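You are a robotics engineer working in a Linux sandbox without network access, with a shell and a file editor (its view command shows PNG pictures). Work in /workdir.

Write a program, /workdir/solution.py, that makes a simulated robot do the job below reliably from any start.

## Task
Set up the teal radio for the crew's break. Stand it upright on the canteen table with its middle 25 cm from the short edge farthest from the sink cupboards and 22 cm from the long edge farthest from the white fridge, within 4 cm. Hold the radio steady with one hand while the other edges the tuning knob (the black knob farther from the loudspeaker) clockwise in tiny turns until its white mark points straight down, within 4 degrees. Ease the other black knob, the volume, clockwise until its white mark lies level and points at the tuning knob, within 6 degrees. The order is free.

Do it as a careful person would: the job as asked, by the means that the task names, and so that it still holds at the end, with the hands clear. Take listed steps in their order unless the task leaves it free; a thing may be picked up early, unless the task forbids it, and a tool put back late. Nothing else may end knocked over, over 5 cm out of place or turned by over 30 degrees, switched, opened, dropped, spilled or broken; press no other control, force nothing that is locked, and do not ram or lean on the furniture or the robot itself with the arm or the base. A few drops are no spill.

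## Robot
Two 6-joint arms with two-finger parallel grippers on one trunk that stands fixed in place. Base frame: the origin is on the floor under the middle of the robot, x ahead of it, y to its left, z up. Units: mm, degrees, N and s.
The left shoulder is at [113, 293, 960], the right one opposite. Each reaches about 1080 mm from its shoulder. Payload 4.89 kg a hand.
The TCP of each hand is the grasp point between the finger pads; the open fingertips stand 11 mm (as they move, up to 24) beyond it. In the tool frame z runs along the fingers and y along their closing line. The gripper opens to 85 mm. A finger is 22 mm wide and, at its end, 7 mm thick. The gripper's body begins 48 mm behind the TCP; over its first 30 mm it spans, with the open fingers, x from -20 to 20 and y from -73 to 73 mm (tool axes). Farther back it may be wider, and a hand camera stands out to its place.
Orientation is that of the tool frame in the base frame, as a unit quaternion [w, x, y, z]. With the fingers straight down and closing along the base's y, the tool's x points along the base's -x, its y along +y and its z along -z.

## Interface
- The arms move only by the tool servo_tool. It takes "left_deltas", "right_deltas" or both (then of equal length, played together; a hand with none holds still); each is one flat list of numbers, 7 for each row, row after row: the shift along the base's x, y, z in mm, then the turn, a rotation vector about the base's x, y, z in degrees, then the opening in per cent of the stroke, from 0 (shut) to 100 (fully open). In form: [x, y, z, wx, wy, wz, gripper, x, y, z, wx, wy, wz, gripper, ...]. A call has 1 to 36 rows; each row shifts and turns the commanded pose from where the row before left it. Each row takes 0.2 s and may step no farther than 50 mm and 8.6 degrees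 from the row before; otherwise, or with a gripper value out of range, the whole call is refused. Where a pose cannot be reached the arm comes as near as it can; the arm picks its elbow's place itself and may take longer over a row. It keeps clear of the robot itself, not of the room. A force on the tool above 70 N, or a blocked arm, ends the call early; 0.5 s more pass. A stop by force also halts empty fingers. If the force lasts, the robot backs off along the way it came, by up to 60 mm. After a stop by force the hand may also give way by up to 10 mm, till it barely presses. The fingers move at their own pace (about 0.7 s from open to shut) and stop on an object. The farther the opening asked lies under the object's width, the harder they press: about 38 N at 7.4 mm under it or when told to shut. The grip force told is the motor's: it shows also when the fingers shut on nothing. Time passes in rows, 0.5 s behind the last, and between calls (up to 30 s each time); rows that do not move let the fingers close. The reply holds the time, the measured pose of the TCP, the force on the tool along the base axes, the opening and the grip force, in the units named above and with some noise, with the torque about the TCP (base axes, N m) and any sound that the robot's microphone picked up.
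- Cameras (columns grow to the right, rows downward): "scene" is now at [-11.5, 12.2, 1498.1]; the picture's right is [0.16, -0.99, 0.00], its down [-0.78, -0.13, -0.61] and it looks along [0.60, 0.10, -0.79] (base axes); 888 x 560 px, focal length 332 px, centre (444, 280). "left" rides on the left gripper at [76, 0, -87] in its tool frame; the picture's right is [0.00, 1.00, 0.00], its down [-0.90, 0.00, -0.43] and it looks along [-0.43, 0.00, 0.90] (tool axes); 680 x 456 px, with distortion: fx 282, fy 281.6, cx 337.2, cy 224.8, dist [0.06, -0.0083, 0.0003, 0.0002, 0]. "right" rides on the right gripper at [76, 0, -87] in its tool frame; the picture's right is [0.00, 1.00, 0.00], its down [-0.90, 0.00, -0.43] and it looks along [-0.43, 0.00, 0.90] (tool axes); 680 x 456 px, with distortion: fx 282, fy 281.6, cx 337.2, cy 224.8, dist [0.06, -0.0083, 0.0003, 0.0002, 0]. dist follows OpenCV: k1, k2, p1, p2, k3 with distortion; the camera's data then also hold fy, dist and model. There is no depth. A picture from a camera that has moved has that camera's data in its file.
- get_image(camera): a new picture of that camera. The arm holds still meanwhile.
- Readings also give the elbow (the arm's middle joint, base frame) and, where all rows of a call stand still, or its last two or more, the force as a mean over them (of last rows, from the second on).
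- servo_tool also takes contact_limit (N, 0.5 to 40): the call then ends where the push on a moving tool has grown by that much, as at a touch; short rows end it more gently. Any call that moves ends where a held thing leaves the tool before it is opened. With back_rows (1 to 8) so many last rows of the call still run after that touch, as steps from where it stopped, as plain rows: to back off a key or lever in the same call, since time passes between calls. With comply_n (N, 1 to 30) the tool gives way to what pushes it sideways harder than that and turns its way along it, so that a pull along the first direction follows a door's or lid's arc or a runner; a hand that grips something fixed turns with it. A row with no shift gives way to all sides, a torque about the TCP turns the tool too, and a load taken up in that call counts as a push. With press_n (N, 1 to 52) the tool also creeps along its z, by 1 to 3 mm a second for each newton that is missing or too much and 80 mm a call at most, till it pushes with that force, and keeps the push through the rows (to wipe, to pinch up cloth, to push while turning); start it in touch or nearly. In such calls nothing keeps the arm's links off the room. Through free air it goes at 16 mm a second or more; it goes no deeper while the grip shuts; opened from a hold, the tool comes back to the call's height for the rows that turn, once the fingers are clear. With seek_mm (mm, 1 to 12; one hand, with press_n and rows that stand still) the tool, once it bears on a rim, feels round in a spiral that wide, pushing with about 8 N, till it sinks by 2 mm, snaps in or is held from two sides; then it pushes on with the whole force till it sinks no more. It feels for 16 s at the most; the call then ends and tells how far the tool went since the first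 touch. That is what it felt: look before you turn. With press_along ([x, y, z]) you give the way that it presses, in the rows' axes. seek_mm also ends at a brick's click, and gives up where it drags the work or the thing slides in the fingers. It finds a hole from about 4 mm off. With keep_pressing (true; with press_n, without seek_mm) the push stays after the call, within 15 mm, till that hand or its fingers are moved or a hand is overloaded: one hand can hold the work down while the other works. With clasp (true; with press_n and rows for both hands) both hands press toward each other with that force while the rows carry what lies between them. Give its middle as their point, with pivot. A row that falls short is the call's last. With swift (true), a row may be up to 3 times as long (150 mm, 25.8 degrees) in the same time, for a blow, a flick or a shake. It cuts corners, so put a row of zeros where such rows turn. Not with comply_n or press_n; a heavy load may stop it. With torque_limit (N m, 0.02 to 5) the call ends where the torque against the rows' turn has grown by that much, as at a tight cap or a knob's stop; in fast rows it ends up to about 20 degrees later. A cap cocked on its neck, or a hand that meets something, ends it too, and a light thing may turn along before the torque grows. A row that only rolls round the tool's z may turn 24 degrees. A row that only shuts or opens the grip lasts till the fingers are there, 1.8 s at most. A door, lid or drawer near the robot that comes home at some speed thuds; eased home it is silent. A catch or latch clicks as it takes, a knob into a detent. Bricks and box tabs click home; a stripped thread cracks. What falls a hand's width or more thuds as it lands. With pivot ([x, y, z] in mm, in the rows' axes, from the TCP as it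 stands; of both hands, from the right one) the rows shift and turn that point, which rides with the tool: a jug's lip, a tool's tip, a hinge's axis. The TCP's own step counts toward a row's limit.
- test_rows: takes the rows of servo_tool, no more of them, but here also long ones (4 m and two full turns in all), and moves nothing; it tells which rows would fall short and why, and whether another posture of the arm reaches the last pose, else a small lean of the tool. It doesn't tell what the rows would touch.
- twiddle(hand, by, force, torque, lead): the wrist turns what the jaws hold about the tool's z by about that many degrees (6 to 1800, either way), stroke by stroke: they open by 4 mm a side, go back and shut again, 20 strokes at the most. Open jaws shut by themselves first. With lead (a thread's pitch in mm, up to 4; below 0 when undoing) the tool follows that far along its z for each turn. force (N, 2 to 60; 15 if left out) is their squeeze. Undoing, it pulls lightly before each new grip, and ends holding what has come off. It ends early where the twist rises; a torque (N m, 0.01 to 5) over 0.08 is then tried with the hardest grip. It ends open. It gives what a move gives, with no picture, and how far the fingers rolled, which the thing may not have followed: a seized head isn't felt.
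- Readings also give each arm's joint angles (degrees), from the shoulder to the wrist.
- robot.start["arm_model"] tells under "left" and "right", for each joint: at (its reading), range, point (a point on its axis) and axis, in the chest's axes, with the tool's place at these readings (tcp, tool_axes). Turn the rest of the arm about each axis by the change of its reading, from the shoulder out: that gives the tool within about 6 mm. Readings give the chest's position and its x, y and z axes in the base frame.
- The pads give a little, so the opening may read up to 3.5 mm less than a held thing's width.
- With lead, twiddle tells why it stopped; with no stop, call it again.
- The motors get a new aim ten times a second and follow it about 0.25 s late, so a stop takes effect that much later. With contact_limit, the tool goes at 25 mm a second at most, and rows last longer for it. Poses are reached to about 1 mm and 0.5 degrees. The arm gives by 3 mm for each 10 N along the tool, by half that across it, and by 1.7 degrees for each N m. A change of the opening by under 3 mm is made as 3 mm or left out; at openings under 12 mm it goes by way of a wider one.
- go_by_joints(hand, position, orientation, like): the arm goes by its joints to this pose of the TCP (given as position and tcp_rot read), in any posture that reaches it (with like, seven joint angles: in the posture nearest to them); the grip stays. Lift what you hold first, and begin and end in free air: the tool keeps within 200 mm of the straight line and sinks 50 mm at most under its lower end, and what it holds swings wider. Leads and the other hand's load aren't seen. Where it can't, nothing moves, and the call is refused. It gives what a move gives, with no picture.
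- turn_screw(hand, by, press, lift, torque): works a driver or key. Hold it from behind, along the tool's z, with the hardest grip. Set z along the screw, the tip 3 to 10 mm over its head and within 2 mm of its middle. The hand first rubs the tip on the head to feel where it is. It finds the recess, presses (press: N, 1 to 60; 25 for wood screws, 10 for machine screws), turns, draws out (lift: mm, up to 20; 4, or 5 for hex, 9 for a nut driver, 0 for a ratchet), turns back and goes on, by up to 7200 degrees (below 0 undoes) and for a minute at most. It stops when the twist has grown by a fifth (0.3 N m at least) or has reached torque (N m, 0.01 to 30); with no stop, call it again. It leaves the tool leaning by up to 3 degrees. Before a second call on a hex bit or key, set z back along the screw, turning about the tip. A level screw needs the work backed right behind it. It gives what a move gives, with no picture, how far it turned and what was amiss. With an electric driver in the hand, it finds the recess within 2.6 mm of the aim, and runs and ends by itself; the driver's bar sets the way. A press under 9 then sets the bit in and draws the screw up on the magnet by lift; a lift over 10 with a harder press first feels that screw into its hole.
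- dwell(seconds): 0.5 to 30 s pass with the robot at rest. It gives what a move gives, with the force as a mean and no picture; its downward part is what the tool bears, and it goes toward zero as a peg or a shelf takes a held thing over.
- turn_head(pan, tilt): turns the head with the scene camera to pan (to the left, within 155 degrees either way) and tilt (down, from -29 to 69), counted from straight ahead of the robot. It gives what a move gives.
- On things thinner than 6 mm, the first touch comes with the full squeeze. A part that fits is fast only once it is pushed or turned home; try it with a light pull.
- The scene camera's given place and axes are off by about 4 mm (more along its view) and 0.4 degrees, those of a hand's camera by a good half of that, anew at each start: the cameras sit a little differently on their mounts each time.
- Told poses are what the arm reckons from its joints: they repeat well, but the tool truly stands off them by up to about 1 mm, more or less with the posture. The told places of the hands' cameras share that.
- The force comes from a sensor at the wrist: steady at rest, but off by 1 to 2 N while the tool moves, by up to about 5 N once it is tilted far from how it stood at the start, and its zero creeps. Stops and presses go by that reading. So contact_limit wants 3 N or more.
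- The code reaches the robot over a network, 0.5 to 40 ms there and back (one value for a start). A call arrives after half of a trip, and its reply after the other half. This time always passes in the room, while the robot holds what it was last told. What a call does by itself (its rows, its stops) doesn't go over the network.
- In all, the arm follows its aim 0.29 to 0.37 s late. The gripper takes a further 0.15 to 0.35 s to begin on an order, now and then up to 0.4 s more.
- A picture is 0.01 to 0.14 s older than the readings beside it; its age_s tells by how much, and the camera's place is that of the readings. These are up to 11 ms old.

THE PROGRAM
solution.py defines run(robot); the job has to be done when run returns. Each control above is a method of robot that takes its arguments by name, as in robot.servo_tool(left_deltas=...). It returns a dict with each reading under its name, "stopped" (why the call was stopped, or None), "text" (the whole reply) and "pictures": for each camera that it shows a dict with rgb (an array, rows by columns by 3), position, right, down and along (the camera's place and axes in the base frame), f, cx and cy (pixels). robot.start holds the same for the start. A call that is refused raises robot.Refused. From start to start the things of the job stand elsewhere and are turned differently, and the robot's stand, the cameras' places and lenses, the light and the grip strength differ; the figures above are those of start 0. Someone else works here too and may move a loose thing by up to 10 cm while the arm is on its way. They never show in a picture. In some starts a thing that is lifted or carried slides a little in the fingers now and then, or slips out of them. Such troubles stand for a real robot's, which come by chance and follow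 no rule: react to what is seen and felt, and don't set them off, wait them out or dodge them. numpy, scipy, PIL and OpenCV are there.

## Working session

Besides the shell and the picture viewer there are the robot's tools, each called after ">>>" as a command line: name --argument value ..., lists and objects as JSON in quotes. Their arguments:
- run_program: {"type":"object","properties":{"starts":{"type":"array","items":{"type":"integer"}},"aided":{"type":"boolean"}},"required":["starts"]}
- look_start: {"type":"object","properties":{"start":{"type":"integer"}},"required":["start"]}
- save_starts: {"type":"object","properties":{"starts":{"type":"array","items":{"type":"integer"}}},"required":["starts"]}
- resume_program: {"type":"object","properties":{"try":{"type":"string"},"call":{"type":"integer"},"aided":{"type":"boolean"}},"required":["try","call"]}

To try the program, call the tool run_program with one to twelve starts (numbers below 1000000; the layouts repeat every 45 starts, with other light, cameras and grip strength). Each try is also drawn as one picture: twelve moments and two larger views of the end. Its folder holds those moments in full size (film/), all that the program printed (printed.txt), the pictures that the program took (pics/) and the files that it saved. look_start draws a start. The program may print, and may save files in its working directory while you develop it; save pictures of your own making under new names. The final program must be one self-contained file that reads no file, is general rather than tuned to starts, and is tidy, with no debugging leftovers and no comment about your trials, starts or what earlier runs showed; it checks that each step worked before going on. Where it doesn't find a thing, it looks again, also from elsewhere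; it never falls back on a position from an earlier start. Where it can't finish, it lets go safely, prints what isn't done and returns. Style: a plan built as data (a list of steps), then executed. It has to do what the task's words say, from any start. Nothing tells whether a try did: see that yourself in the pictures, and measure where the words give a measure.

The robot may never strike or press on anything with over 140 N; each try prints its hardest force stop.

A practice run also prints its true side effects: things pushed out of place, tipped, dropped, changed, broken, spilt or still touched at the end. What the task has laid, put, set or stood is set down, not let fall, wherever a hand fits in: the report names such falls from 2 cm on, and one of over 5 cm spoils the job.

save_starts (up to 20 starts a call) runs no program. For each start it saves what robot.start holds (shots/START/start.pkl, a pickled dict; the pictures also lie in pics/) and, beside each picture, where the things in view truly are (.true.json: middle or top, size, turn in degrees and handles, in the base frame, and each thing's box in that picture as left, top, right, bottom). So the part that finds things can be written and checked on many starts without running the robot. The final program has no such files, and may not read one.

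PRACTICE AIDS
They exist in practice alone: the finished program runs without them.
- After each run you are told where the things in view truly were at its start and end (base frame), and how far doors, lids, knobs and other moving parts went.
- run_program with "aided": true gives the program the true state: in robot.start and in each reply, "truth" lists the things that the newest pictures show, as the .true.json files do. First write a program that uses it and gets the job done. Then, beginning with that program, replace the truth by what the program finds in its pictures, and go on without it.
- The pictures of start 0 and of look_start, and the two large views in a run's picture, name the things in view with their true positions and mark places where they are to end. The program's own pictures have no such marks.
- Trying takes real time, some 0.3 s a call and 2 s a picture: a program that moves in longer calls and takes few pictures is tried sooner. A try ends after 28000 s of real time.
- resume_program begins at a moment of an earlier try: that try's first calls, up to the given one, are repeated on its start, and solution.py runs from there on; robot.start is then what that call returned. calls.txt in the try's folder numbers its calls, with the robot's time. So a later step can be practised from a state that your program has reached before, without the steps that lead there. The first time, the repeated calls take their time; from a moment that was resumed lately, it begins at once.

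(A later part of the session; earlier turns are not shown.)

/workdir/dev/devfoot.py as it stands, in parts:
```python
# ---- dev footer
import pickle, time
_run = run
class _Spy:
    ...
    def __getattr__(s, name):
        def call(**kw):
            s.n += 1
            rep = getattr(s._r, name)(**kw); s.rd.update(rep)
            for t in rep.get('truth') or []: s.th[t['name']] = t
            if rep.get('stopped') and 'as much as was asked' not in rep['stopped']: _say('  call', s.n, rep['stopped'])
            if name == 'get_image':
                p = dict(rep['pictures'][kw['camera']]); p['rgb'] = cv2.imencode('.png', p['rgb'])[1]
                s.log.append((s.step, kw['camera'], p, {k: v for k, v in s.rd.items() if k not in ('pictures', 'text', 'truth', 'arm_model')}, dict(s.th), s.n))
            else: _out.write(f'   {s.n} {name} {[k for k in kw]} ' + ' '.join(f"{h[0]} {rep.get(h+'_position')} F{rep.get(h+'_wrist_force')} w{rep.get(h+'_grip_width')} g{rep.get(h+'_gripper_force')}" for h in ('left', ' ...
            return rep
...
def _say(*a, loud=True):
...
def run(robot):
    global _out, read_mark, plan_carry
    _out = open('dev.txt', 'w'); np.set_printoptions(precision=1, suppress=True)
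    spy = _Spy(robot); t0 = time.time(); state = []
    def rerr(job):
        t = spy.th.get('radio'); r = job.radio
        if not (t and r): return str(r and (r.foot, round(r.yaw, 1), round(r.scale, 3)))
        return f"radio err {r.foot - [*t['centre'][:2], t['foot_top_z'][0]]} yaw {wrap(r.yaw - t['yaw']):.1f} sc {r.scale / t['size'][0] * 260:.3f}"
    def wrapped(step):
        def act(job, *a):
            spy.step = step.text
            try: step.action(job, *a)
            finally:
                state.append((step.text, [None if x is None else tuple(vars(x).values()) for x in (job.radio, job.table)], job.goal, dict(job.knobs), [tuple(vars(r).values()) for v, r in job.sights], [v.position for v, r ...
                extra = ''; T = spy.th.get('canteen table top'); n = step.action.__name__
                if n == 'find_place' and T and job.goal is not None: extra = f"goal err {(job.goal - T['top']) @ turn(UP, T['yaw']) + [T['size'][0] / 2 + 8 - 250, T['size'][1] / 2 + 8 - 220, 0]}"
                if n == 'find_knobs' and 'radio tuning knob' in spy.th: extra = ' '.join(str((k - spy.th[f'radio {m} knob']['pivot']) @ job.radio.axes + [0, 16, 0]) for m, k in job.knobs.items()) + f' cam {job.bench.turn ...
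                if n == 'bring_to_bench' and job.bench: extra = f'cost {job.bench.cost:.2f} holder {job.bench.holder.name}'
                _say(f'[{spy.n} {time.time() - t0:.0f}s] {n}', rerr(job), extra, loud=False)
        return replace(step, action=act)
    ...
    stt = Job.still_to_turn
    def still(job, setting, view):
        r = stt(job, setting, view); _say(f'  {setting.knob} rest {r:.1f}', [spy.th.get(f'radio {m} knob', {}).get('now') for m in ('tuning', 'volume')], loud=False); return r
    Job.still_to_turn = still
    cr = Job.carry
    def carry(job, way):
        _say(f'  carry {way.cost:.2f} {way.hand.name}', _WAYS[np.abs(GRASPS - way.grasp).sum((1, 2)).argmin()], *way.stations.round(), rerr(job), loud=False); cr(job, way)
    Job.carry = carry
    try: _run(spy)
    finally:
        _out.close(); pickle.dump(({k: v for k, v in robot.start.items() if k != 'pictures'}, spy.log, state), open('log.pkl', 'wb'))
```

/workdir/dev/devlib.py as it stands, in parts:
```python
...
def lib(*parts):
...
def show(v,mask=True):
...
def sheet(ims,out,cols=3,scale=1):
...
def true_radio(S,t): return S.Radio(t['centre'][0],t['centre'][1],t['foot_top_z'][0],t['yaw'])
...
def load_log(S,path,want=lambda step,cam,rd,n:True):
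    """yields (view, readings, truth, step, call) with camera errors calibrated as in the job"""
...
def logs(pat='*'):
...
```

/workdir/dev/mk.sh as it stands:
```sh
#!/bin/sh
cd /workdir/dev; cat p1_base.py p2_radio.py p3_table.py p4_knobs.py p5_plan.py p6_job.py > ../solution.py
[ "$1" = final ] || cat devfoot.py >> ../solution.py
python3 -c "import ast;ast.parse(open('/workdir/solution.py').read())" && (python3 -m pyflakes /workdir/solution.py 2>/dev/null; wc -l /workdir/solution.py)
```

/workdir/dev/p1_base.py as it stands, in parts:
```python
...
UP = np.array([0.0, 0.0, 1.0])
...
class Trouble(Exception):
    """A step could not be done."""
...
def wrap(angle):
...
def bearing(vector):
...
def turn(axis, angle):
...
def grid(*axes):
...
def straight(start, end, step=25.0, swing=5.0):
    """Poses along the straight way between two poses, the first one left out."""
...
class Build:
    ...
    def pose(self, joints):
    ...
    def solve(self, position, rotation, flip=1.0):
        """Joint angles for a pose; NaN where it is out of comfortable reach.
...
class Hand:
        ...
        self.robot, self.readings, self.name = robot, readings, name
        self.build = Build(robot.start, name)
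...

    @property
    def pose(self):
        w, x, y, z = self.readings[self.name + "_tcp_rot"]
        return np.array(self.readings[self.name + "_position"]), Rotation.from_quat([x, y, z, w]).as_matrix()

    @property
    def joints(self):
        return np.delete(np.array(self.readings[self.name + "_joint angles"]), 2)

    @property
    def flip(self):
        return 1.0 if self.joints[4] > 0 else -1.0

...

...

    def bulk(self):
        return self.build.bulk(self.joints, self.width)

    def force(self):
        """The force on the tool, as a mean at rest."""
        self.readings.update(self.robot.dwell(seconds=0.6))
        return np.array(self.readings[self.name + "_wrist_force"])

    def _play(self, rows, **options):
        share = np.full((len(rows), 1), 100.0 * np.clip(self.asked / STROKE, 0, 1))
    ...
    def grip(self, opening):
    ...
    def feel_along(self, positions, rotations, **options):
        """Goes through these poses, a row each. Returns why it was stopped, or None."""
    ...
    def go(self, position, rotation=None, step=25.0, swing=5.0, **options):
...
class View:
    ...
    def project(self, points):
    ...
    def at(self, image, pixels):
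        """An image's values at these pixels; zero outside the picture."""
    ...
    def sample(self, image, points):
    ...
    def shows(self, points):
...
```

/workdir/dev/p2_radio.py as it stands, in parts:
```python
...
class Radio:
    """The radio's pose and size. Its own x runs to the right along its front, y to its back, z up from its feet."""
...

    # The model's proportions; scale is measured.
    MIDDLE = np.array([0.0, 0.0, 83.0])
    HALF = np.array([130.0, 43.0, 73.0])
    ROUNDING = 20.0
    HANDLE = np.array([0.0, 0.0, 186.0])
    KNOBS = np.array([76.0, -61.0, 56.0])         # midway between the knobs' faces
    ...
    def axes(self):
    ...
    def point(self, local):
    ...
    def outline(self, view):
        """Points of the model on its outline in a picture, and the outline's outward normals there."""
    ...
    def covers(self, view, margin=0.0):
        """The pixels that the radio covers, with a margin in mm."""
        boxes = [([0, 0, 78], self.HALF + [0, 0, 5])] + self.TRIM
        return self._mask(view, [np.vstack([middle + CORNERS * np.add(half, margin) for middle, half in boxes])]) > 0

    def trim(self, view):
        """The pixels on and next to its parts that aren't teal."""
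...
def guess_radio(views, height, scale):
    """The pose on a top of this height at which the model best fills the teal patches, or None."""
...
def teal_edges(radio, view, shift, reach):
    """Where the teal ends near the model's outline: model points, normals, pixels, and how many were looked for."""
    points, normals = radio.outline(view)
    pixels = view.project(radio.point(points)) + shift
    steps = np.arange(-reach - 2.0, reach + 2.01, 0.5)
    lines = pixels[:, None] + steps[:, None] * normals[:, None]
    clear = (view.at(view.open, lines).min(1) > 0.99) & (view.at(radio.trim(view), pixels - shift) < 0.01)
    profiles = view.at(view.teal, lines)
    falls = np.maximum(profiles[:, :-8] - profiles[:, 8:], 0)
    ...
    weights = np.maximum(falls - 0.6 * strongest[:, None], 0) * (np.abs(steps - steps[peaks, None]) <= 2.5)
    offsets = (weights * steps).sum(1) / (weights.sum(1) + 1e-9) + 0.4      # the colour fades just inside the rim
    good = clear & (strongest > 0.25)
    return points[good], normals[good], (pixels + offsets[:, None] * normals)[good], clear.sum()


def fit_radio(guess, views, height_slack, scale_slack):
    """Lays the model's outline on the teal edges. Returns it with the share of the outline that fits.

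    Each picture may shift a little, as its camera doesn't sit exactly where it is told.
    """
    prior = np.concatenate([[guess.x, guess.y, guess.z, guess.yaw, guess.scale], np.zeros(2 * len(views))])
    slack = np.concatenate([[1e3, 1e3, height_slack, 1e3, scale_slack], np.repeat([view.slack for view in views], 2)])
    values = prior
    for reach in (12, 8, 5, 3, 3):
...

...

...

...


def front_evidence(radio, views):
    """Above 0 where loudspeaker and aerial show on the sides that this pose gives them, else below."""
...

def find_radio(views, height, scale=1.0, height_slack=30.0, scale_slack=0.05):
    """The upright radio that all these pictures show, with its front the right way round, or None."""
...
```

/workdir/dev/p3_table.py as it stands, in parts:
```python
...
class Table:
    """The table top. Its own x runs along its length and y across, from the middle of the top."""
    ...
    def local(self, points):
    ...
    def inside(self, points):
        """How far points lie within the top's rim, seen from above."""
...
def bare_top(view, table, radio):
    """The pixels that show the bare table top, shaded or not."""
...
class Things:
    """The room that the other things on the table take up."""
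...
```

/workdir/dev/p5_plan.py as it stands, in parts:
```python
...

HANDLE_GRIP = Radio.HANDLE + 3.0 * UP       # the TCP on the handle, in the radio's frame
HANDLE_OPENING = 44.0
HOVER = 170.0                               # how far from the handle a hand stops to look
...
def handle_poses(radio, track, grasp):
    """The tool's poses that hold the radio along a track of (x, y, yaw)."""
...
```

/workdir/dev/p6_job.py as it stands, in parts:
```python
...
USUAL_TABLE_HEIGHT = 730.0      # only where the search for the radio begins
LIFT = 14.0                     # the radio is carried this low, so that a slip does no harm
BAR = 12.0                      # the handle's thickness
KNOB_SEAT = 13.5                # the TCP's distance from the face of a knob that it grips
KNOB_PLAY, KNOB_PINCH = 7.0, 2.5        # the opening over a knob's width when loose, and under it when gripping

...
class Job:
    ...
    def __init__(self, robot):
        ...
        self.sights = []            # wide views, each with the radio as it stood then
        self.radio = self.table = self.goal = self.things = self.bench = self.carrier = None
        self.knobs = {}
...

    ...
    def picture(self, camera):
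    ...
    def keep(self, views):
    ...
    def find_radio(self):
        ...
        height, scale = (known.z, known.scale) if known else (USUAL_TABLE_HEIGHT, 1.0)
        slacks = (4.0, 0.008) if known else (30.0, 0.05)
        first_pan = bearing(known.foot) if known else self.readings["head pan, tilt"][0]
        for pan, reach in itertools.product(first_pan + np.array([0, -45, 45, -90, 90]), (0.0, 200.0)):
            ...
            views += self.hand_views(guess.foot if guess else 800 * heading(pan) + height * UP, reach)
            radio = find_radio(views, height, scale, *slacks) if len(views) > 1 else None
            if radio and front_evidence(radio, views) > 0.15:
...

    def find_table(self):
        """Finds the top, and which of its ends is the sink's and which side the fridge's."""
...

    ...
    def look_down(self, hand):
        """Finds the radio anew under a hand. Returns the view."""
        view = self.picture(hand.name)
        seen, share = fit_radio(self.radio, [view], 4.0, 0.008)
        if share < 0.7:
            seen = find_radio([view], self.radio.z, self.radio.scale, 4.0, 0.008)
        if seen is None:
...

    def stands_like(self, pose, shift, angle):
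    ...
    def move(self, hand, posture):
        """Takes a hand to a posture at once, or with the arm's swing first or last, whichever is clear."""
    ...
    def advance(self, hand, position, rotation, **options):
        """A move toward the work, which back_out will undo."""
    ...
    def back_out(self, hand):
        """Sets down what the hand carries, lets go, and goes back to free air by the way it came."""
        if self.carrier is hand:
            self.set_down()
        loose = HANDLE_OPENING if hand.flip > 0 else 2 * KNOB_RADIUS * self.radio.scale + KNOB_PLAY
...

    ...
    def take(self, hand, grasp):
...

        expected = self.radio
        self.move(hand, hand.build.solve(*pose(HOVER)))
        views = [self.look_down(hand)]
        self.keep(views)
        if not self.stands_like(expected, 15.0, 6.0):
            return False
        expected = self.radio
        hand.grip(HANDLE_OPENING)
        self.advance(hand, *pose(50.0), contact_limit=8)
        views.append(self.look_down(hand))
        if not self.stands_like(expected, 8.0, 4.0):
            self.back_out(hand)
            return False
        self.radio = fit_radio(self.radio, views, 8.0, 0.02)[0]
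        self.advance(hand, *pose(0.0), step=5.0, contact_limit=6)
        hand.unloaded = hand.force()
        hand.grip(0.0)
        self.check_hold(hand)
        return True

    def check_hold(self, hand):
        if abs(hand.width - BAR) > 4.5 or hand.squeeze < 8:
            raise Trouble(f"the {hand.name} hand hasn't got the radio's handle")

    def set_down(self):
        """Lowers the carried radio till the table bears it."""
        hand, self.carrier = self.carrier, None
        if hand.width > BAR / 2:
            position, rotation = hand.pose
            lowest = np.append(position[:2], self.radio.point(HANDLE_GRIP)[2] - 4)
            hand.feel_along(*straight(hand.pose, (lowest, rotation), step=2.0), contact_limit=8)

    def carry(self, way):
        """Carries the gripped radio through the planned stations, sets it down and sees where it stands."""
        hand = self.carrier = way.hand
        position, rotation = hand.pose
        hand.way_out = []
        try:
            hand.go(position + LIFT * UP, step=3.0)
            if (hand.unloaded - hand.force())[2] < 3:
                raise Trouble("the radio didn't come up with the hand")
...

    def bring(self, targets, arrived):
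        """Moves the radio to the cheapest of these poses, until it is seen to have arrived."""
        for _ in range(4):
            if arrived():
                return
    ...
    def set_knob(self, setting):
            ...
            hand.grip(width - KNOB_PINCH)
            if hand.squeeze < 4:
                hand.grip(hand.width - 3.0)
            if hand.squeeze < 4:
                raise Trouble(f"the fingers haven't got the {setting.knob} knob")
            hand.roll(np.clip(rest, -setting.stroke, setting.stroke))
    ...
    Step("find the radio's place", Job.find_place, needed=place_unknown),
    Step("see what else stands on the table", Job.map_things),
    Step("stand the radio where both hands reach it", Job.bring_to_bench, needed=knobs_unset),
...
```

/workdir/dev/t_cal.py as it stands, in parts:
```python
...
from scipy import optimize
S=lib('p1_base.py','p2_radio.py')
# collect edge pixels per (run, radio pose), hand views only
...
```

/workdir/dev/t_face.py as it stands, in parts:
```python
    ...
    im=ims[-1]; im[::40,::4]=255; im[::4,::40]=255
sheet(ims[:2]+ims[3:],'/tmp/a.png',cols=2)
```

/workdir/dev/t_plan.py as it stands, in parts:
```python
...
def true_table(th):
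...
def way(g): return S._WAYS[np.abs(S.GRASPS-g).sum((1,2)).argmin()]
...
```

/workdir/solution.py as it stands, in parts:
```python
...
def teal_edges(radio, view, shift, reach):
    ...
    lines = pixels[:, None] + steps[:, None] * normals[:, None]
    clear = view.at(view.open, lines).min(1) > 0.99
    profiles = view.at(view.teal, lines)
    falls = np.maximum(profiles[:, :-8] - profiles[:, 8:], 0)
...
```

```bash
cd /workdir/dev && python3 - <<'E'
s=open('p2_radio.py').read()
s=s.replace("MIDDLE = np.array([0.0, 0.0, 83.0])","MIDDLE = np.array([0.0, 0.0, 80.5])").replace("HALF = np.array([130.0, 43.0, 73.0])","HALF = np.array([129.2, 42.2, 74.5])").replace("HANDLE = np.array([0.0, 0.0, 186.0])","HANDLE = np.array([0.0, 0.0, 184.5])").replace("+ 1e-9) + 0.4 ","+ 1e-9) + 0.2 ")
s=s.replace("([0, 0, 78], self.HALF + [0, 0, 5])","([0, 0, 78], [130, 43, 78])")
open('p2_radio.py','w').write(s)
E
cat > t_fit.py <<'E'
from devlib import *
from dataclasses import replace
S=lib('p1_base.py','p2_radio.py'); np.set_printoptions(precision=1,suppress=True); rng=np.random.default_rng(0)
def err(r,t): return f"{r.foot-t.foot} {S.wrap(r.yaw-t.yaw):.1f} {r.scale:.3f}"
for path in logs():
    V=[(v,step,rd,true_radio(S,th['radio']),n) for v,rd,th,step,n in load_log(S,path,lambda step,cam,rd,n: n<165 and not 'knob' in step and not 'marks' in step) if th['radio']['tilt']<2]
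    wide=[v for v,step,rd,t,n in V if step.startswith('find') and n<45 and t==V[0][3]]
    r=S.find_radio(wide[:3],730.); t=V[0][3]
    r5,s5=S.fit_radio(r,wide[:5],30,.05); r7,s7=S.fit_radio(r,wide,30,.05)
    print(path.split('/')[-2],'|',err(r,t),'|',err(r5,t),round(s5,2),'|',len(wide),err(r7,t))
    out=[]
    for v,step,rd,t,n in V:
        if step.startswith(('stand','hold')):
            g=replace(r5,x=t.x+rng.normal()*4,y=t.y+rng.normal()*4,yaw=t.yaw+rng.normal()*1.5)
            f,sh=S.fit_radio(g,[v],.1,.0002); out.append(f"{((f.foot-t.foot)@t.axes)[:2]} {S.wrap(f.yaw-t.yaw):.1f} s{sh:.2f}")
    print('     ',' | '.join(out[:7]))
E
time python3 t_fit.py
```

```text
010_start0 | [-1.2  0.7 -0.9] -0.1 1.004 | [-0.5  0.5 -1.8] -0.1 1.005 0.99 | 7 [ 0.1  0.4 -2.2] -0.1 1.006
      [-0.   0.4] -0.1 s1.00 | [-2.2 -0.2] 0.5 s0.00 | [-0.5 -0.3] 0.1 s1.00 | [-0.2 -0.4] 0.1 s1.00 | [-3.6 -8.6] -1.9 s0.00
011_start103 | [-0.7 -0.7  3.1] 0.7 0.996 | [-1.2 -1.2  5.6] -0.6 0.993 0.99 | 7 [-1.2 -1.7  5.6] -0.5 0.993
      [ 1.6 -0.1] -0.6 s1.00 | [-2.5  3.7] -0.2 s0.00 | [-1.6 -0.6] -0.0 s0.94 | [-1.  -0.8] 0.1 s1.00 | [ 3.8 -1.5] 0.3 s0.00
011_start105 | [ 0.4 -1.1  1.2] -0.4 0.996 | [0.4 0.1 2.5] -0.3 0.994 1.0 | 7 [0.3 0.1 2.3] -0.3 0.994
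      [-0.7  0.5] -0.3 s1.00 | [-1.3 -1.9] 0.5 s0.00 | [-0.3  0.1] 0.2 s1.00 | [-0.6  0.3] 0.2 s1.00 | [-0.5  0.1] 0.2 s1.00
011_start109 | [ 4.2 -0.1 -3.6] -0.0 1.007 | [ 3.3 -0.1 -3.4] -0.0 1.007 1.0 | 7 [ 3.6 -0.  -3.5] -0.0 1.008
      [-0.9  0.7] -0.3 s1.00 | [-4. -8.] 0.5 s0.00 | [-2.6 -0.1] 0.1 s1.00 | [ 0.6 -0.5] 0.1 s1.00 | [5.4 0.9] -1.0 s0.00
011_start111 | [-1.9 -2.8  5.4] 0.0 0.986 | [-1.9 -2.3  5.3] 0.1 0.986 0.92 | 7 [-2.2 -2.5  5.4] -0.0 0.987
      [ 2.5 -0. ] -0.4 s1.00 | [ 2.3 -0.6] -0.4 s0.00 | [ 1.6 -0.5] -0.5 s1.00 | [ 2.3 -5.8] 3.0 s0.56 | [-1.9  4.3] 2.7 s0.00
011_start123 | [  9.9 -11.2  -4.5] -9.0 1.002 | [ 0.5 -1.3 -3.1] -0.5 1.002 1.0 | 10 [-0.  -0.9 -3.2] -0.1 1.002
      [-0.9 -0.4] 0.0 s1.00 | [-5.5 -5.8] 0.3 s0.00 | [-1.  -0.4] 0.0 s1.00 | [ 2.1 -5.3] 0.9 s0.00 | [-1.1 -0.5] 0.0 s1.00 | [-3.4 -5.4] -0.6 s0.00 | [-1.  -0.3] 0.1 s1.00
011_start128 | [-2.1 -5.  -2.3] 0.6 1.006 | [-2.1 -2.3 -0.3] -0.1 1.001 1.0 | 7 [-2.  -1.8 -0.2] -0.1 1.000
      [1. 1.] -0.6 s1.00 | [3.6 4.6] 0.4 s0.00 | [1.  0.2] -0.4 s1.00 | [ 0.8 -0.1] -0.4 s1.00 | [ 8.1 -6.9] 0.5 s0.00
011_start131 | [-1.5 -2.1  3. ] -0.6 1.000 | [-1.6 -2.4  4.3] -0.5 0.997 1.0 | 13 [-1.9 -2.3  4.1] -0.4 0.998
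      [1.4 0.4] -0.6 s1.00 | [-1.9 -0.2] -2.9 s0.00 | [ 0.9 -0.7] -0.1 s1.00 | [ 1.2 -0.7] -0.1 s1.00 | [-1.5 -1.3] -2.2 s0.00
011_start132 | [-0.3 -0.9 -0.7] 0.0 1.000 | [-0.3 -0.6 -0.3] 0.1 1.000 1.0 | 7 [-0.9 -0.5  0.4] -0.0 1.000
      [1.  0.2] -0.4 s1.00 | [-7.7  6. ] -0.4 s0.00 | [ 0.1 -0.9] -0.1 s1.00 | [-0.2 -0.8] -0.0 s1.00 | [3.5 6.7] 1.6 s0.00 | [-1.   0.8] 0.2 s1.00 | [0.8 0.6] -0.2 s0.97
011_start93 | [-2.9 -1.   4.7] 0.3 0.993 | [-1.9 -1.3  4. ] -0.7 0.993 1.0 | 7 [-2.2 -1.6  4.1] -0.5 0.992
      [-1.  -1.2] -0.7 s1.00 | [ 4.  -1.5] 0.9 s0.00 | [-2.3 -0.6] -0.1 s1.00 | [-0.6 -1. ] -0.2 s1.00 | [ 6.5 -4.7] -2.0 s0.00
011_start96 | [ 2.3 -3.  -1. ] -0.1 1.001 | [ 1.7 -2.5 -1.4] -0.1 1.001 1.0 | 7 [ 2.3 -2.8 -2.5] -0.0 1.002
      [-0.4 -0.9] -0.1 s1.00 | [ 6.  -5.8] -0.9 s0.00
real	0m35.653s
user	0m37.908s
sys	0m0.787s
```

```bash
cd /workdir/dev && python3 - <<'E'
s=open('p2_radio.py').read()
s=s.replace('''    """Where the teal ends near the model's outline: model points, normals, pixels, and how many were looked for."""
    points, normals = radio.outline(view)
''','''    """Where the teal ends near the model's outline: model points, normals, pixels, and how many were looked for.

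    Normals are shorter where trim may hide the outline, so that a misfit counts for less there.
    """
    points, normals = radio.outline(view)
    trust = np.where(view.sample(radio.trim(view), radio.point(points)) > 0, 0.25, 1.0)[:, None]
''')
s=s.replace('''    clear = (view.at(view.open, lines).min(1) > 0.99) & (view.at(radio.trim(view), pixels - shift) < 0.01)
''','''    clear = view.at(view.open, lines).min(1) > 0.99
''')
s=s.replace("return points[good], normals[good], (pixels","return points[good], (trust * normals)[good], (pixels")
open('p2_radio.py','w').write(s)
E
cat > t_fit.py <<'E'
from devlib import *
from dataclasses import replace
import sys
S=lib('p1_base.py','p2_radio.py'); np.set_printoptions(precision=1,suppress=True); rng=np.random.default_rng(0)
def err(r,t): return f"{r.foot-t.foot} {S.wrap(r.yaw-t.yaw):.1f} {r.scale:.3f} bar {(r.point(r.HANDLE)-t.point(t.HANDLE))[2]:.1f}"
for path in logs(sys.argv[1] if sys.argv[1:] else '*'):
    V=[(v,step,rd,true_radio(S,th['radio']),n) for v,rd,th,step,n in load_log(S,path,lambda step,cam,rd,n: n<165 and not 'knob' in step and not 'marks' in step) if th['radio']['tilt']<2]
    k=[i for i,x in enumerate(V) if not x[1].startswith('find')][0]
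    wide=[x[0] for x in V[:k]]
    r=S.find_radio(wide[:3],730.); t=V[0][3]
    r5,s5=S.fit_radio(r,wide[:7]+[V[k][0]],30,.03)
    print(path.split('/')[-2],'|',err(r,t),'|',err(r5,t),round(s5,2))
    out=[]
    for v,step,rd,t,n in V:
        if step.startswith(('stand','hold')):
            g=replace(r5,x=t.x+rng.normal()*3,y=t.y+rng.normal()*3,yaw=t.yaw+rng.normal()*1.5)
            f,sh=S.fit_radio(g,[v],.1,.0002); out.append(f"{((f.foot-t.foot)@t.axes)[:2]} {S.wrap(f.yaw-t.yaw):.1f} s{sh:.2f}")
    print('     ',' | '.join(out[:7]))
E
time python3 t_fit.py
```

```text
010_start0 | [-1.1  0.7 -1.2] -0.0 1.004 bar -0.6 | [-0.3  0.  -1.8] -0.1 1.004 bar -1.0 0.92
      [-0.1  0.4] -0.1 s1.00 | [-0.7  0. ] 0.0 s0.98 | [-0.6 -0.4] 0.2 s1.00 | [-0.3 -0.5] 0.1 s1.00 | [-1.  -0.4] 0.2 s0.98
011_start103 | [-0.4 -0.5  3.2] 0.6 0.997 bar 2.6 | [ 0.6 -1.1  2.9] -0.5 0.996 bar 2.2 0.87
      [1.5 0.1] -0.6 s1.00 | [-1.9 -0.2] -0.5 s0.97 | [ 0.5 -0.4] -0.1 s1.00 | [-1.  -0.6] 0.1 s1.00 | [ 0.8 -0.8] 0.0 s0.95
011_start105 | [ 0.4 -1.   1.2] -0.4 0.997 bar 0.6 | [ 0.4 -0.4  2.1] -0.3 0.995 bar 1.2 0.86
      [-0.7  0.4] -0.3 s1.00 | [-0.1  0.1] -0.3 s0.97 | [-0.4  0.1] 0.2 s1.00 | [-0.6  0.3] 0.2 s1.00 | [-0.5  0.1] 0.2 s0.99
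011_start109 | [ 4.1 -0.2 -3.4] -0.0 1.007 bar -2.2 | [ 1.5 -1.  -1.5] -0.2 1.003 bar -1.0 0.99
      [-0.5  0.7] -0.3 s0.98 | [0.1 0.7] -0.5 s0.97 | [-1.6 -0.3] 0.1 s1.00 | [ 0.3 -0.6] 0.1 s1.00 | [ 0.4 -0.9] 0.0 s0.98
011_start111 | [-1.8 -2.8  5. ] 0.0 0.986 bar 2.4 | [-1.3 -1.3  3.5] -0.0 0.990 bar 1.8 0.93
      [ 1.8 -0.1] -0.4 s1.00 | [2.6 0.1] -0.6 s0.97 | [ 1.  -0.5] -0.5 s0.99 | [ 1.5 -0.3] -0.5 s0.99 | [ 3.9 -0.1] -0.9 s0.97
011_start123 | [-1.5 -0.7 -1.2] -0.2 0.998 bar -1.6 | [ 0.3  0.2 -4.1] 0.1 1.007 bar -2.9 0.87
      [-0.6 -0.3] 0.0 s0.96 | [-0.8 -0.6] -0.1 s0.90 | [-0.7 -0.2] -0.1 s0.90 | [-1.3 -0.6] -0.3 s0.85 | [-0.9 -0.4] -0.0 s0.95 | [-1.1 -0.5] -0.2 s0.81 | [-0.7 -0.2] 0.0 s0.92
011_start128 | [-2.2 -3.2 -1.2] 0.4 1.004 bar -0.5 | [-1.7 -1.2  0.6] -0.5 0.999 bar 0.5 0.9
      [1.2 1. ] -0.6 s0.99 | [1.6 0.7] -0.8 s0.98 | [1.2 0.2] -0.3 s1.00 | [ 1.  -0.1] -0.4 s1.00 | [ 1.1 -0.9] -0.3 s0.98
011_start131 | [-1.4 -1.9  2.8] -0.6 1.001 bar 2.9 | [-1.2  0.5  0.9] -0.6 1.004 bar 1.5 1.0
      [1.6 0.4] -0.7 s1.00 | [6.6 0.5] -0.5 s0.98 | [ 1.2 -0.7] -0.1 s1.00 | [ 1.5 -0.7] -0.1 s1.00 | [-1.2 -0.8] 0.1 s0.98
011_start132 | [-0.1 -1.  -1.2] -0.0 0.999 bar -1.3 | [-1.  -0.4  0.9] -0.1 1.000 bar 0.8 0.92
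      [0. 0.] -0.3 s1.00 | [-1.5 -0.1] -0.1 s0.97 | [-1.2 -1.1] -0.0 s1.00 | [-1.5 -1.1] 0.0 s1.00 | [-1.  -1.5] 0.2 s0.97 | [-0.9  0.6] 0.3 s1.00 | [-0.1  0.3] -0.1 s0.98
011_start93 | [-3.  -1.1  4.1] 0.3 0.994 bar 3.0 | [-1.  -1.1  2.3] -0.7 0.995 bar 1.3 0.83
      [-0.3 -1.1] -0.7 s1.00 | [-2.3 -0.5] -0.5 s0.97 | [-1.1 -0.5] -0.1 s1.00 | [-0.7 -0.9] -0.1 s1.00 | [-0.7 -0.9] -0.1 s0.98
011_start96 | [ 2.2 -3.  -0.9] -0.1 1.001 bar -0.8 | [ 0.2 -1.2  0.4] -0.1 1.000 bar 0.4 1.0
      [-0.1 -1.1] -0.1 s1.00 | [-0.1 -1. ] -0.1 s0.98
real	0m37.941s
user	0m41.546s
sys	0m0.992s
```

```bash
cd /workdir/dev && python3 - <<'E'
s=open('p2_radio.py').read()
s=s.replace('''def fit_radio(guess, views, height_slack, scale_slack):
    """Lays the model's outline on the teal edges. Returns it with the share of the outline that fits.

    Each picture may shift a little, as its camera doesn't sit exactly where it is told.
    """
    prior = np.concatenate([[guess.x, guess.y, guess.z, guess.yaw, guess.scale], np.zeros(2 * len(views))])
    slack = np.concatenate([[1e3, 1e3, height_slack, 1e3, scale_slack], np.repeat([view.slack for view in views], 2)])
''','''def fit_radio(guess, views, measure=False):
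    """Lays the model's outline on the teal edges. Returns it with the share of the outline that fits.

    With measure, its size and the height of its feet are found too; that takes views from several sides.
    Each picture may shift a little, as its camera doesn't sit exactly where it is told.
    """
    prior = np.concatenate([[guess.x, guess.y, guess.z, guess.yaw, guess.scale], np.zeros(2 * len(views))])
    loose = 1.0 if measure else 0.001
    slack = np.concatenate([[1e3, 1e3, 30 * loose, 1e3, 0.04 * loose], np.repeat([view.slack for view in views], 2)])
''')
a=s.index('def find_radio(')
s=s[:a]+'''def find_radio(views, height, scale, measure=False):
    """The upright radio that all these pictures show, with its front the right way round, or None."""
    radio = guess_radio(views, height, scale)
    if radio is None:
        return None
    for _ in range(2):
        radio, share = fit_radio(radio, views, measure)
        radio = replace(radio, yaw=wrap(radio.yaw + (180.0 if front_evidence(radio, views) < 0 else 0.0)))
    return radio if share > 0.6 and abs(radio.scale - 1) < 0.15 else None


def feet_aside(view, upright):
    """How far the feet of a radio that has swung about its handle stand behind those of the upright one."""
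    shoulder = Radio.MIDDLE[2] + Radio.HALF[2] - Radio.ROUNDING
    across = np.arange(-120.0, 121.0)
    points = upright.point(grid(np.arange(-100.0, 101.0, 5.0), across, [shoulder])[:, :, 0])
    teal = np.sum((view.sample(view.teal, points) - 0.5) * view.shows(points), 0) > 0
    if teal.sum() < 20:
        return 0.0
    runs = ndimage.label(ndimage.binary_dilation(teal, iterations=15))[0]
    body = across[teal & (runs == np.bincount(runs[teal]).argmax())]
    return upright.scale * (body[0] + body[-1]) / 2 * Radio.HANDLE[2] / (Radio.HANDLE[2] - shoulder)
'''
open('p2_radio.py','w').write(s)

s=open('p5_plan.py').read()
s=s.replace("Radio.HANDLE + 3.0 * UP ","Radio.HANDLE + 5.0 * UP ")
open('p5_plan.py','w').write(s)

s=open('p1_base.py').read()
s=s.replace('''    def force(self):
        """The force on the tool, as a mean at rest."""
        self.readings.update(self.robot.dwell(seconds=0.6))
        return np.array(self.readings[self.name + "_wrist_force"])

''','')
s=s.replace('''    def bulk(self):
        return self.build.bulk(self.joints, self.width)
''','''    @property
    def force(self):
        return np.array(self.readings[self.name + "_wrist_force"])

    @property
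    def load(self):
        """The weight that it has taken up since it gripped."""
        return (self.unloaded - self.force)[2]

    def bulk(self):
        return self.build.bulk(self.joints, self.width)
''')
open('p1_base.py','w').write(s)

s=open('p6_job.py').read()
s=s.replace("KNOB_PLAY, KNOB_PINCH = 7.0, 2.5 ","KNOB_PLAY, KNOB_PINCH = 7.0, 4.5 ")
s=s.replace("LIFT = 14.0                     # the radio is carried this low, so that a slip does no harm","LIFT = 14.0                     # how high over the table the radio is carried")
s=s.replace('''        slacks = (4.0, 0.008) if known else (30.0, 0.05)
''','').replace("find_radio(views, height, scale, *slacks)","find_radio(views, height, scale, measure=not known)")
s=s.replace("fit_radio(self.radio, [view], 4.0, 0.008)","fit_radio(self.radio, [view])").replace("self.radio.scale, 4.0, 0.008)","self.radio.scale)")
a=s.index('        expected = self.radio\n        self.move(hand, hand.build.solve(*pose(HOVER)))'); b=s.index('    def bring(self, targets, arrived):')
s=s[:a]+'''        expected = self.radio
        self.move(hand, hand.build.solve(*pose(HOVER)))
        self.keep([self.look_down(hand)])
        if not self.stands_like(expected, 15.0, 6.0):
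            return False
        self.measure_radio()
        expected = self.radio
        hand.grip(HANDLE_OPENING)
        self.advance(hand, *pose(50.0), contact_limit=8)
        self.look_down(hand)
        if not self.stands_like(expected, 12.0, 4.0):
            self.back_out(hand)
            return False
        self.radio = expected
        hand.way_out.append(hand.pose)
        if hand.feel_along(*straight(hand.pose, pose(0.0), step=4.0), contact_limit=5):
            short = np.linalg.norm(hand.pose[0] - pose(0.0)[0])
            if short > 8:
                raise Trouble(f"the {hand.name} hand met something on its way to the handle")
            hand.go(*pose(short + 5.0))       # the fingertips touched the radio's top
        hand.unloaded = hand.force
        hand.grip(0.0)
        self.check_hold(hand)
        return True

    def check_hold(self, hand):
        if not self.holds(hand):
            raise Trouble(f"the {hand.name} hand hasn't got the radio's handle")

    def holds(self, hand):
        return abs(hand.width - BAR) < 4.5 and hand.squeeze > 5

    def set_down(self):
        """Lowers the carried radio till the table bears it, and rights it if it has swung in the fingers."""
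        way, self.carrying = self.carrying, None
        hand = way.hand
        position, rotation = hand.pose
        bar_height = self.radio.point(Radio.HANDLE)[2]
        if self.holds(hand) and hand.load > 3:
            lowest = np.append(position[:2], bar_height)
            hand.feel_along(*straight(hand.pose, (lowest, rotation), step=2.0), contact_limit=max(0.75 * hand.load, 4.0))
        for _ in range(4):
            position, rotation = hand.pose
            hand.way_out = [(position - HOVER * rotation[:, 2], rotation)]
            bar = position + rotation[:, 2] * (bar_height - position[2]) / rotation[2, 2]
            self.radio = replace(self.radio, x=bar[0], y=bar[1], yaw=bearing((rotation @ way.grasp.T)[:, 0]))
            aside = feet_aside(self.picture(hand.name), self.radio) if self.holds(hand) else 0.0
            if abs(aside) < 10:
                break
            hand.go(position - np.clip(aside, -40, 40) * self.radio.front, step=4.0)

    def carry(self, way):
        """Carries the gripped radio along its way in short legs, sets it down and sees where it stands.

        It is set down early where it meets something or the hand no longer bears it.
        """
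        hand, self.carrying = way.hand, way
        position, rotation = hand.pose
        stations = np.vstack([[*position[:2], way.stations[0, 2] + wrap(self.radio.yaw - way.stations[0, 2])],
                              way.stations[1:]])
        track = np.vstack([np.linspace(a, b, 2 + int(np.linalg.norm((b - a) / [5.0, 5.0, 3.0])))[1:]
                           for a, b in zip(stations, stations[1:])])
        positions, rotations = handle_poses(self.radio, track, way.grasp)
        positions[:, 2] = position[2] + LIFT
        hand.go(position + LIFT * UP, step=3.0)
        least = max(0.75 * hand.load, 3.0)
        for leg in np.array_split(np.arange(len(track)), np.ceil(len(track) / 8)):
            if hand.load < least or hand.feel_along(positions[leg], rotations[leg], contact_limit=5):
                break
        self.back_out(hand)
        self.keep([self.look_down(hand)])

'''+s[b:]
s=s.replace("self.bench = self.carrier = None","self.bench = self.carrying = None")
s=s.replace("        if self.carrier is hand:\n","        if self.carrying and self.carrying.hand is hand:\n")
s=s.replace('''    def find_table(self):''','''    def measure_radio(self):
        """Takes its size and height from all views of it where it stands now, if there are enough."""
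        views = [view for view, then in self.sights if self.stands_like(then, 15.0, 6.0) and view.shows(then.point(Radio.MIDDLE))]
        if len(views) > 3:
            measured, share = fit_radio(self.radio, views, measure=True)
            self.radio = measured if share > 0.75 else self.radio

    def find_table(self):''')
s=s.replace("        for _ in range(4):\n            if arrived():","        for _ in range(8):\n            if arrived():")
s=s.replace('''            if hand.squeeze < 4:
                hand.grip(hand.width - 3.0)
            if hand.squeeze < 4:
''','''            if hand.squeeze < 2:
''')
open('p6_job.py','w').write(s)

s=open('devfoot.py').read()
s=s.replace("import pickle, time","import pickle, time, resource").replace("open('dev.txt', 'w')","open('dev.txt', 'w', buffering=1)")
s=s.replace("F{rep.get(h+'_wrist_force')} ","F{rep.get(h+'_wrist_force')} T{rep.get(h+'_torque')} ")
s=s.replace("for h in ('left', 'right')) +","for h in ('left', 'right') if h + '_deltas' in kw or kw.get('hand') == h or rep.get(h+'_gripper_force', 0) > 5) + (' STOP' if rep.get('stopped') else '') +")
s=s.replace("{name} {[k for k in kw]} ","{name[:5]} {kw.get(\"contact_limit\", \"\")} ")
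s=s.replace("{time.time() - t0:.0f}s]","{time.time() - t0:.0f}s {resource.getrusage(resource.RUSAGE_SELF).ru_maxrss >> 10}M]")
s=s.replace("    global _out, read_mark, plan_carry","    global _out, feet_aside")
s=s.replace("    try: _run(spy)","""    fa = feet_aside
    def feet_aside(view, up):
        r = fa(view, up); t = spy.th.get('radio', {}); _say(f'  aside {r:.1f} tilt', t.get('tilt'), t.get('handles'), t.get('foot_top_z'), loud=False); return r
    try: _run(spy)""")
open('devfoot.py','w').write(s)
E
./mk.sh; sed -n 1,60p t_plan.py
```

```text
1540 /workdir/solution.py
import sys
from devlib import *
S=lib('p1_base.py','p2_radio.py','p3_table.py','p4_knobs.py','p5_plan.py'); np.set_printoptions(precision=0,suppress=True)
def true_table(th):
    T=th['canteen table top']; return S.Table(T['top'][0],T['top'][1],T['yaw'],1100,650,T['top'][2])
ITEMS=[((100,561),(56,30),20,275),((551,580),(36,36),0,95),((498,199),(50,100),10,10),((650,370),(100,100),None,50),((670,120),(70,25),30,15),((850,170),(55,45),0,100)]
class TrueThings(S.Things):
    def _heights(self,points,sights):
        uv=self.table.local(points[:,:,0])+[550,325,0]; H=np.zeros(uv.shape[:2])
        for c,h,yaw,z in ITEMS:
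            d=uv-[*c,0]; m=np.linalg.norm(d,axis=-1)<h[0] if yaw is None else S.box_distance((d@S.turn(S.UP,yaw))[...,:2],np.array(h)-15)<15
            H[m]=z
        return H
def way(g): return S._WAYS[np.abs(S.GRASPS-g).sum((1,2)).argmin()]
def setup(i):
    st=pickle.load(open(f'/workdir/shots/{i}/start.pkl','rb')); th={}
    for c in ('scene','left','right'):
        for t in json.load(open(f'/workdir/shots/{i}/pics/000_{c}.true.json'))['things']: th.setdefault(t['name'],t)
    T=true_table(th); return [S.Hand(FakeRobot(st),st,n) for n in ('left','right')],true_radio(S,th['radio']),T,T.point(np.r_[np.array([250,220])-T.half,0]),TrueThings(T,[])
if __name__=='__main__':
  print(S.GRASPS[9]@S.HAND_CAMERA,S._WAYS[9])
  for i in map(int,sys.argv[1:]) if sys.argv[1:] else range(45):
    H,r,T,g,things=setup(i); t0=time.time(); b=S.plan_bench(H,r,g,things); dt=time.time()-t0
    uv=lambda s:np.r_[T.local(np.r_[s[:2],0])[:2]+T.half,S.wrap(s[2]-T.yaw)]
    if not b: print(i,'NONE',dt); continue
    c=S.plan_carry(H,r,b.radio,things); bc,gr=S.rate_bench(b.holder,b.turner,b.radio,things)
    print(i,f'{bc:.1f} hold {b.holder.name}',way(gr),f'carry {c.cost:.1f} {c.hand.name}',way(c.grasp),*[uv(s) for s in c.stations],f'{dt:.1f}s')
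```

```bash
cd /workdir/dev && python3 - <<'E'
s=open('p6_job.py').read()
s=s.replace("        if len(views) > 3:\n            measured","        if len({view.camera for view in views}) > 1:\n            measured").replace("where it stands now, if there are enough.","where it stands now, if several cameras have seen it there.")
open('p6_job.py','w').write(s)
E
./mk.sh
cat > t_things.py <<'E'
import sys
from t_plan import *
def sights_of(path):
    st,log,state=pickle.load(open(path,'rb'))
    s=[x for x in state if x[0].startswith('see what')][0]
    V=list(load_log(S,path,lambda step,cam,rd,n: step.startswith('find') and n<70 and 'knobs' not in step))
    sights=[]
    for r,p in zip(s[4],s[5]):
        i=min(range(len(V)),key=lambda i:np.linalg.norm(V[i][0].position-p)+i*.1); v=V.pop(i); sights.append((v[0],S.Radio(*r))); th=v[2]
    return sights,S.Table(*s[1][1]),th
def picture(table,sights,th,k=4):
    class Th(S.Things):
        def _heights(self,p,s):
            self.P=p[:,:,0]; self.H=S.Things._heights(self,p,s); return self.H
    t=Th(table,sights); T=true_table(th)
    im=cv2.applyColorMap(np.clip(t.H/320*255,0,255).astype(np.uint8),cv2.COLORMAP_TURBO)[...,::-1].copy(); im[t.H==0]=200; im[table.inside(t.P)<0]=120
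    im=cv2.resize(im,None,fx=k,fy=k,interpolation=cv2.INTER_NEAREST)
    px=lambda P:np.round(((table.local(P)-t.corner)[...,1::-1]/10+.5)*k).astype(np.int32)
    for n,o in th.items():
        if 'corners' in o: cv2.polylines(im,[px(np.array(o['corners']))],True,(0,0,0),1)
        elif 'centre' in o and 'size' in o and table.inside(np.array(o['centre']))>0 and o['centre'][2]>T.z:
            cv2.polylines(im,[px(o['centre']+(np.array([[1,1,0],[1,-1,0],[-1,-1,0],[-1,1,0]])*o['size']/2)@S.turn(S.UP,o.get('yaw',0)).T)],True,(255,255,255) if n=='radio' else (0,0,0),1)
    im=im.transpose(1,0,2)[::-1]
    return im[::-1,::-1] if abs(S.wrap(table.yaw-T.yaw))>90 else im
if __name__=='__main__':
    ims=[]
    for path in logs(sys.argv[1] if sys.argv[1:] else '*'):
        sights,table,th=sights_of(path); im=picture(table,sights,th).copy(); cv2.putText(im,path.split('/')[-2]+f' {len(sights)}',(5,20),0,.7,(255,255,0),2); ims.append(im)
    sheet(ims,'/tmp/a.png',cols=3)
E
time python3 t_things.py
```

```text
1540 /workdir/solution.py
real	0m40.618s
user	0m38.221s
sys	0m1.725s
```

View /tmp/a.png

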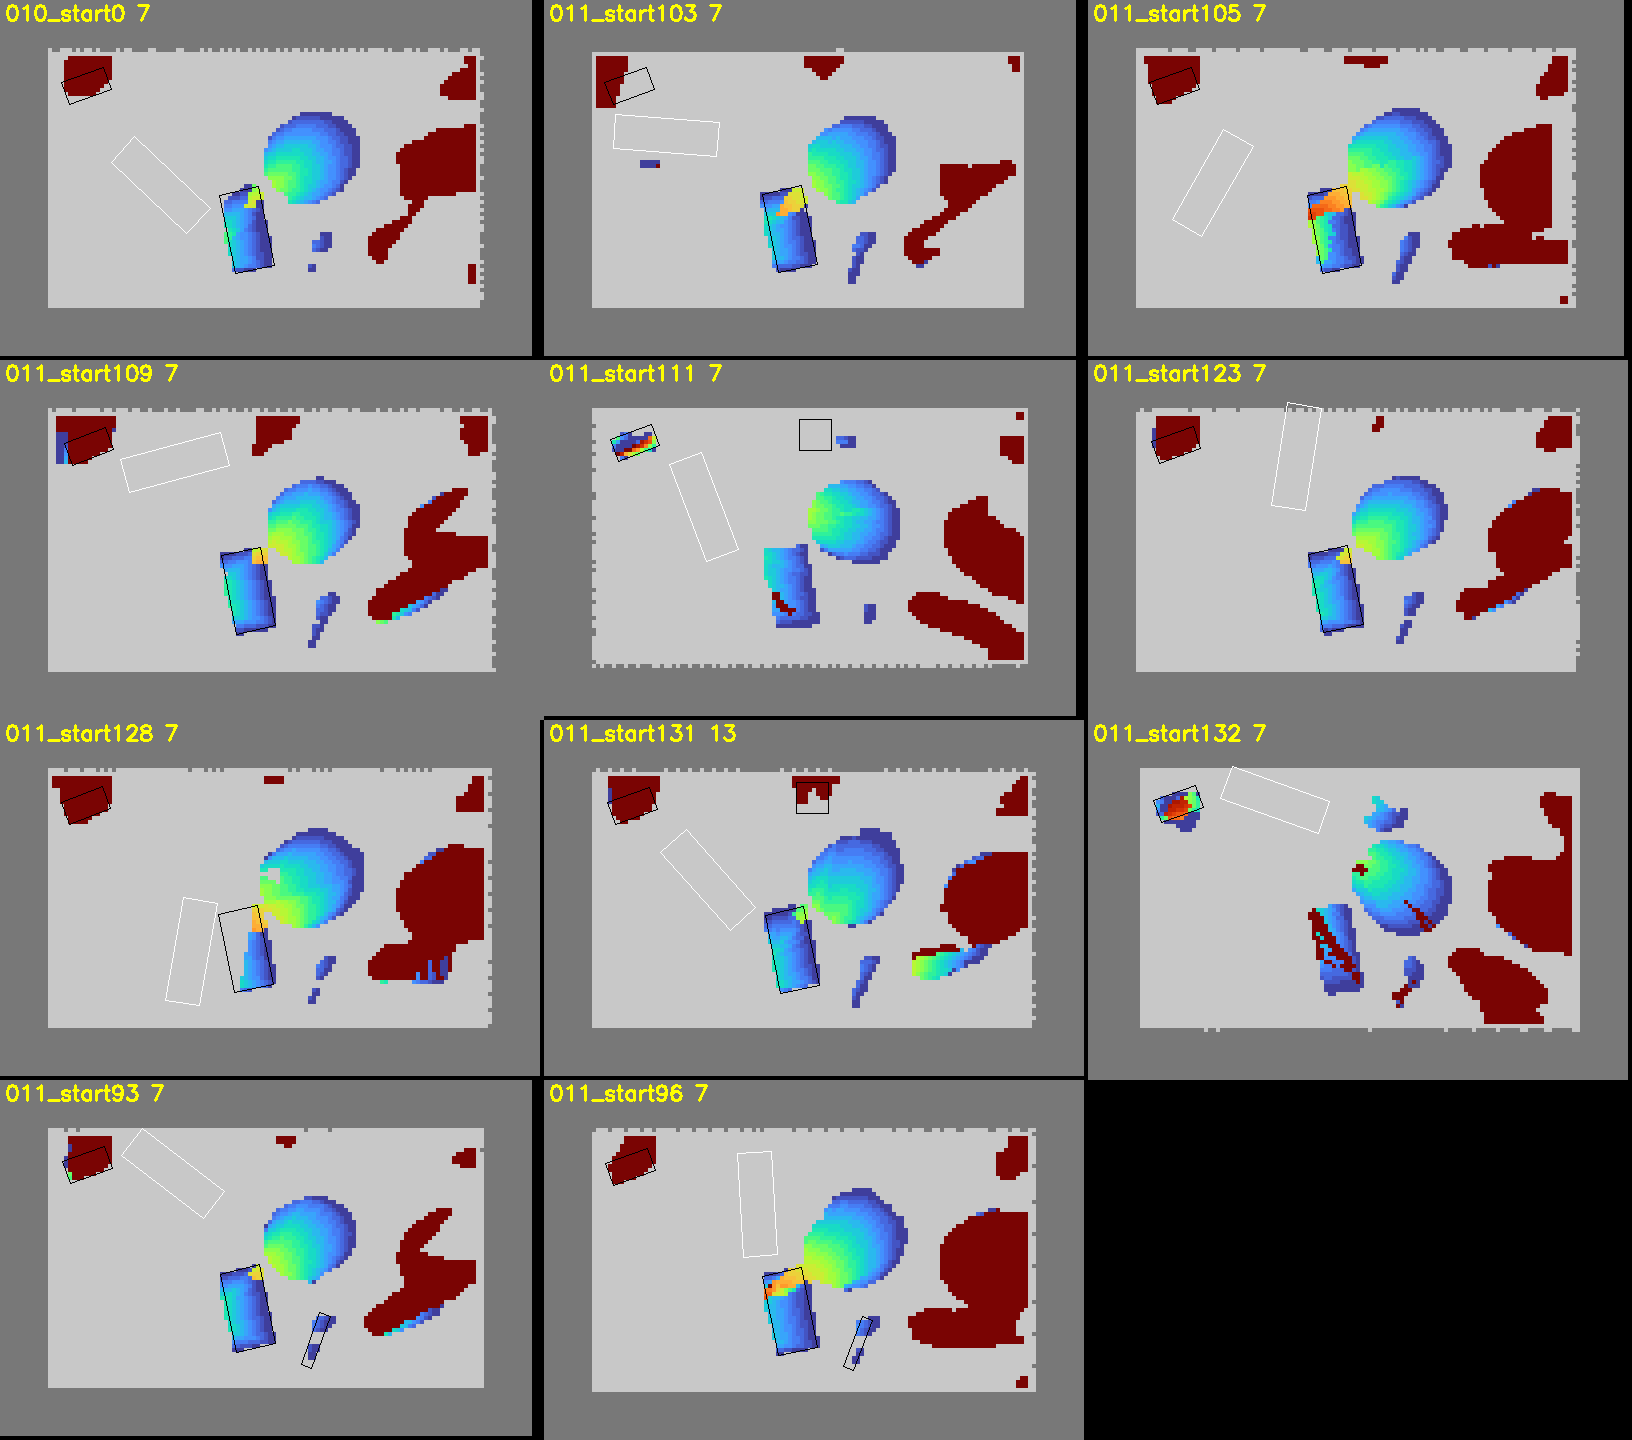

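```bash
cd /workdir/dev && cat > t_glass.py <<'E'
from t_things import *
ims=[]
for name in sys.argv[1:]:
    path=f'/workdir/runs/{name}/log.pkl'
    sights,table,th=sights_of(path); T=true_table(th)
    hv=[x for x in load_log(S,path,lambda step,cam,rd,n: step.startswith('stand') and n<50)][0]
    sights=sights[:7]+[(hv[0],sights[0][1])]
    for v,r in sights:
        c=T.point(np.array([1,255,45.])); p=v.project(c); half=90*v.focal[0]/((c-v.position)@v.axes[2]); k=100/half
        M=np.array([[k,0,100-k*p[0]],[0,k,100-k*p[1]]])
        im=cv2.warpAffine(show(v,False),M,(200,200),flags=cv2.INTER_CUBIC); b=cv2.warpAffine(S.bare_top(v,table,r).astype(np.uint8),M,(200,200))
        cs,_=cv2.findContours(1-b,cv2.RETR_LIST,cv2.CHAIN_APPROX_NONE); cv2.drawContours(im,cs,-1,(255,0,0),1); ims.append(im)
sheet(ims,'/tmp/a.png',cols=8)
E
time python3 t_glass.py 010_start0 011_start105 011_start111 011_start123 011_start132 011_start96
```

```text
real	0m36.166s
user	0m34.908s
sys	0m1.431s
```

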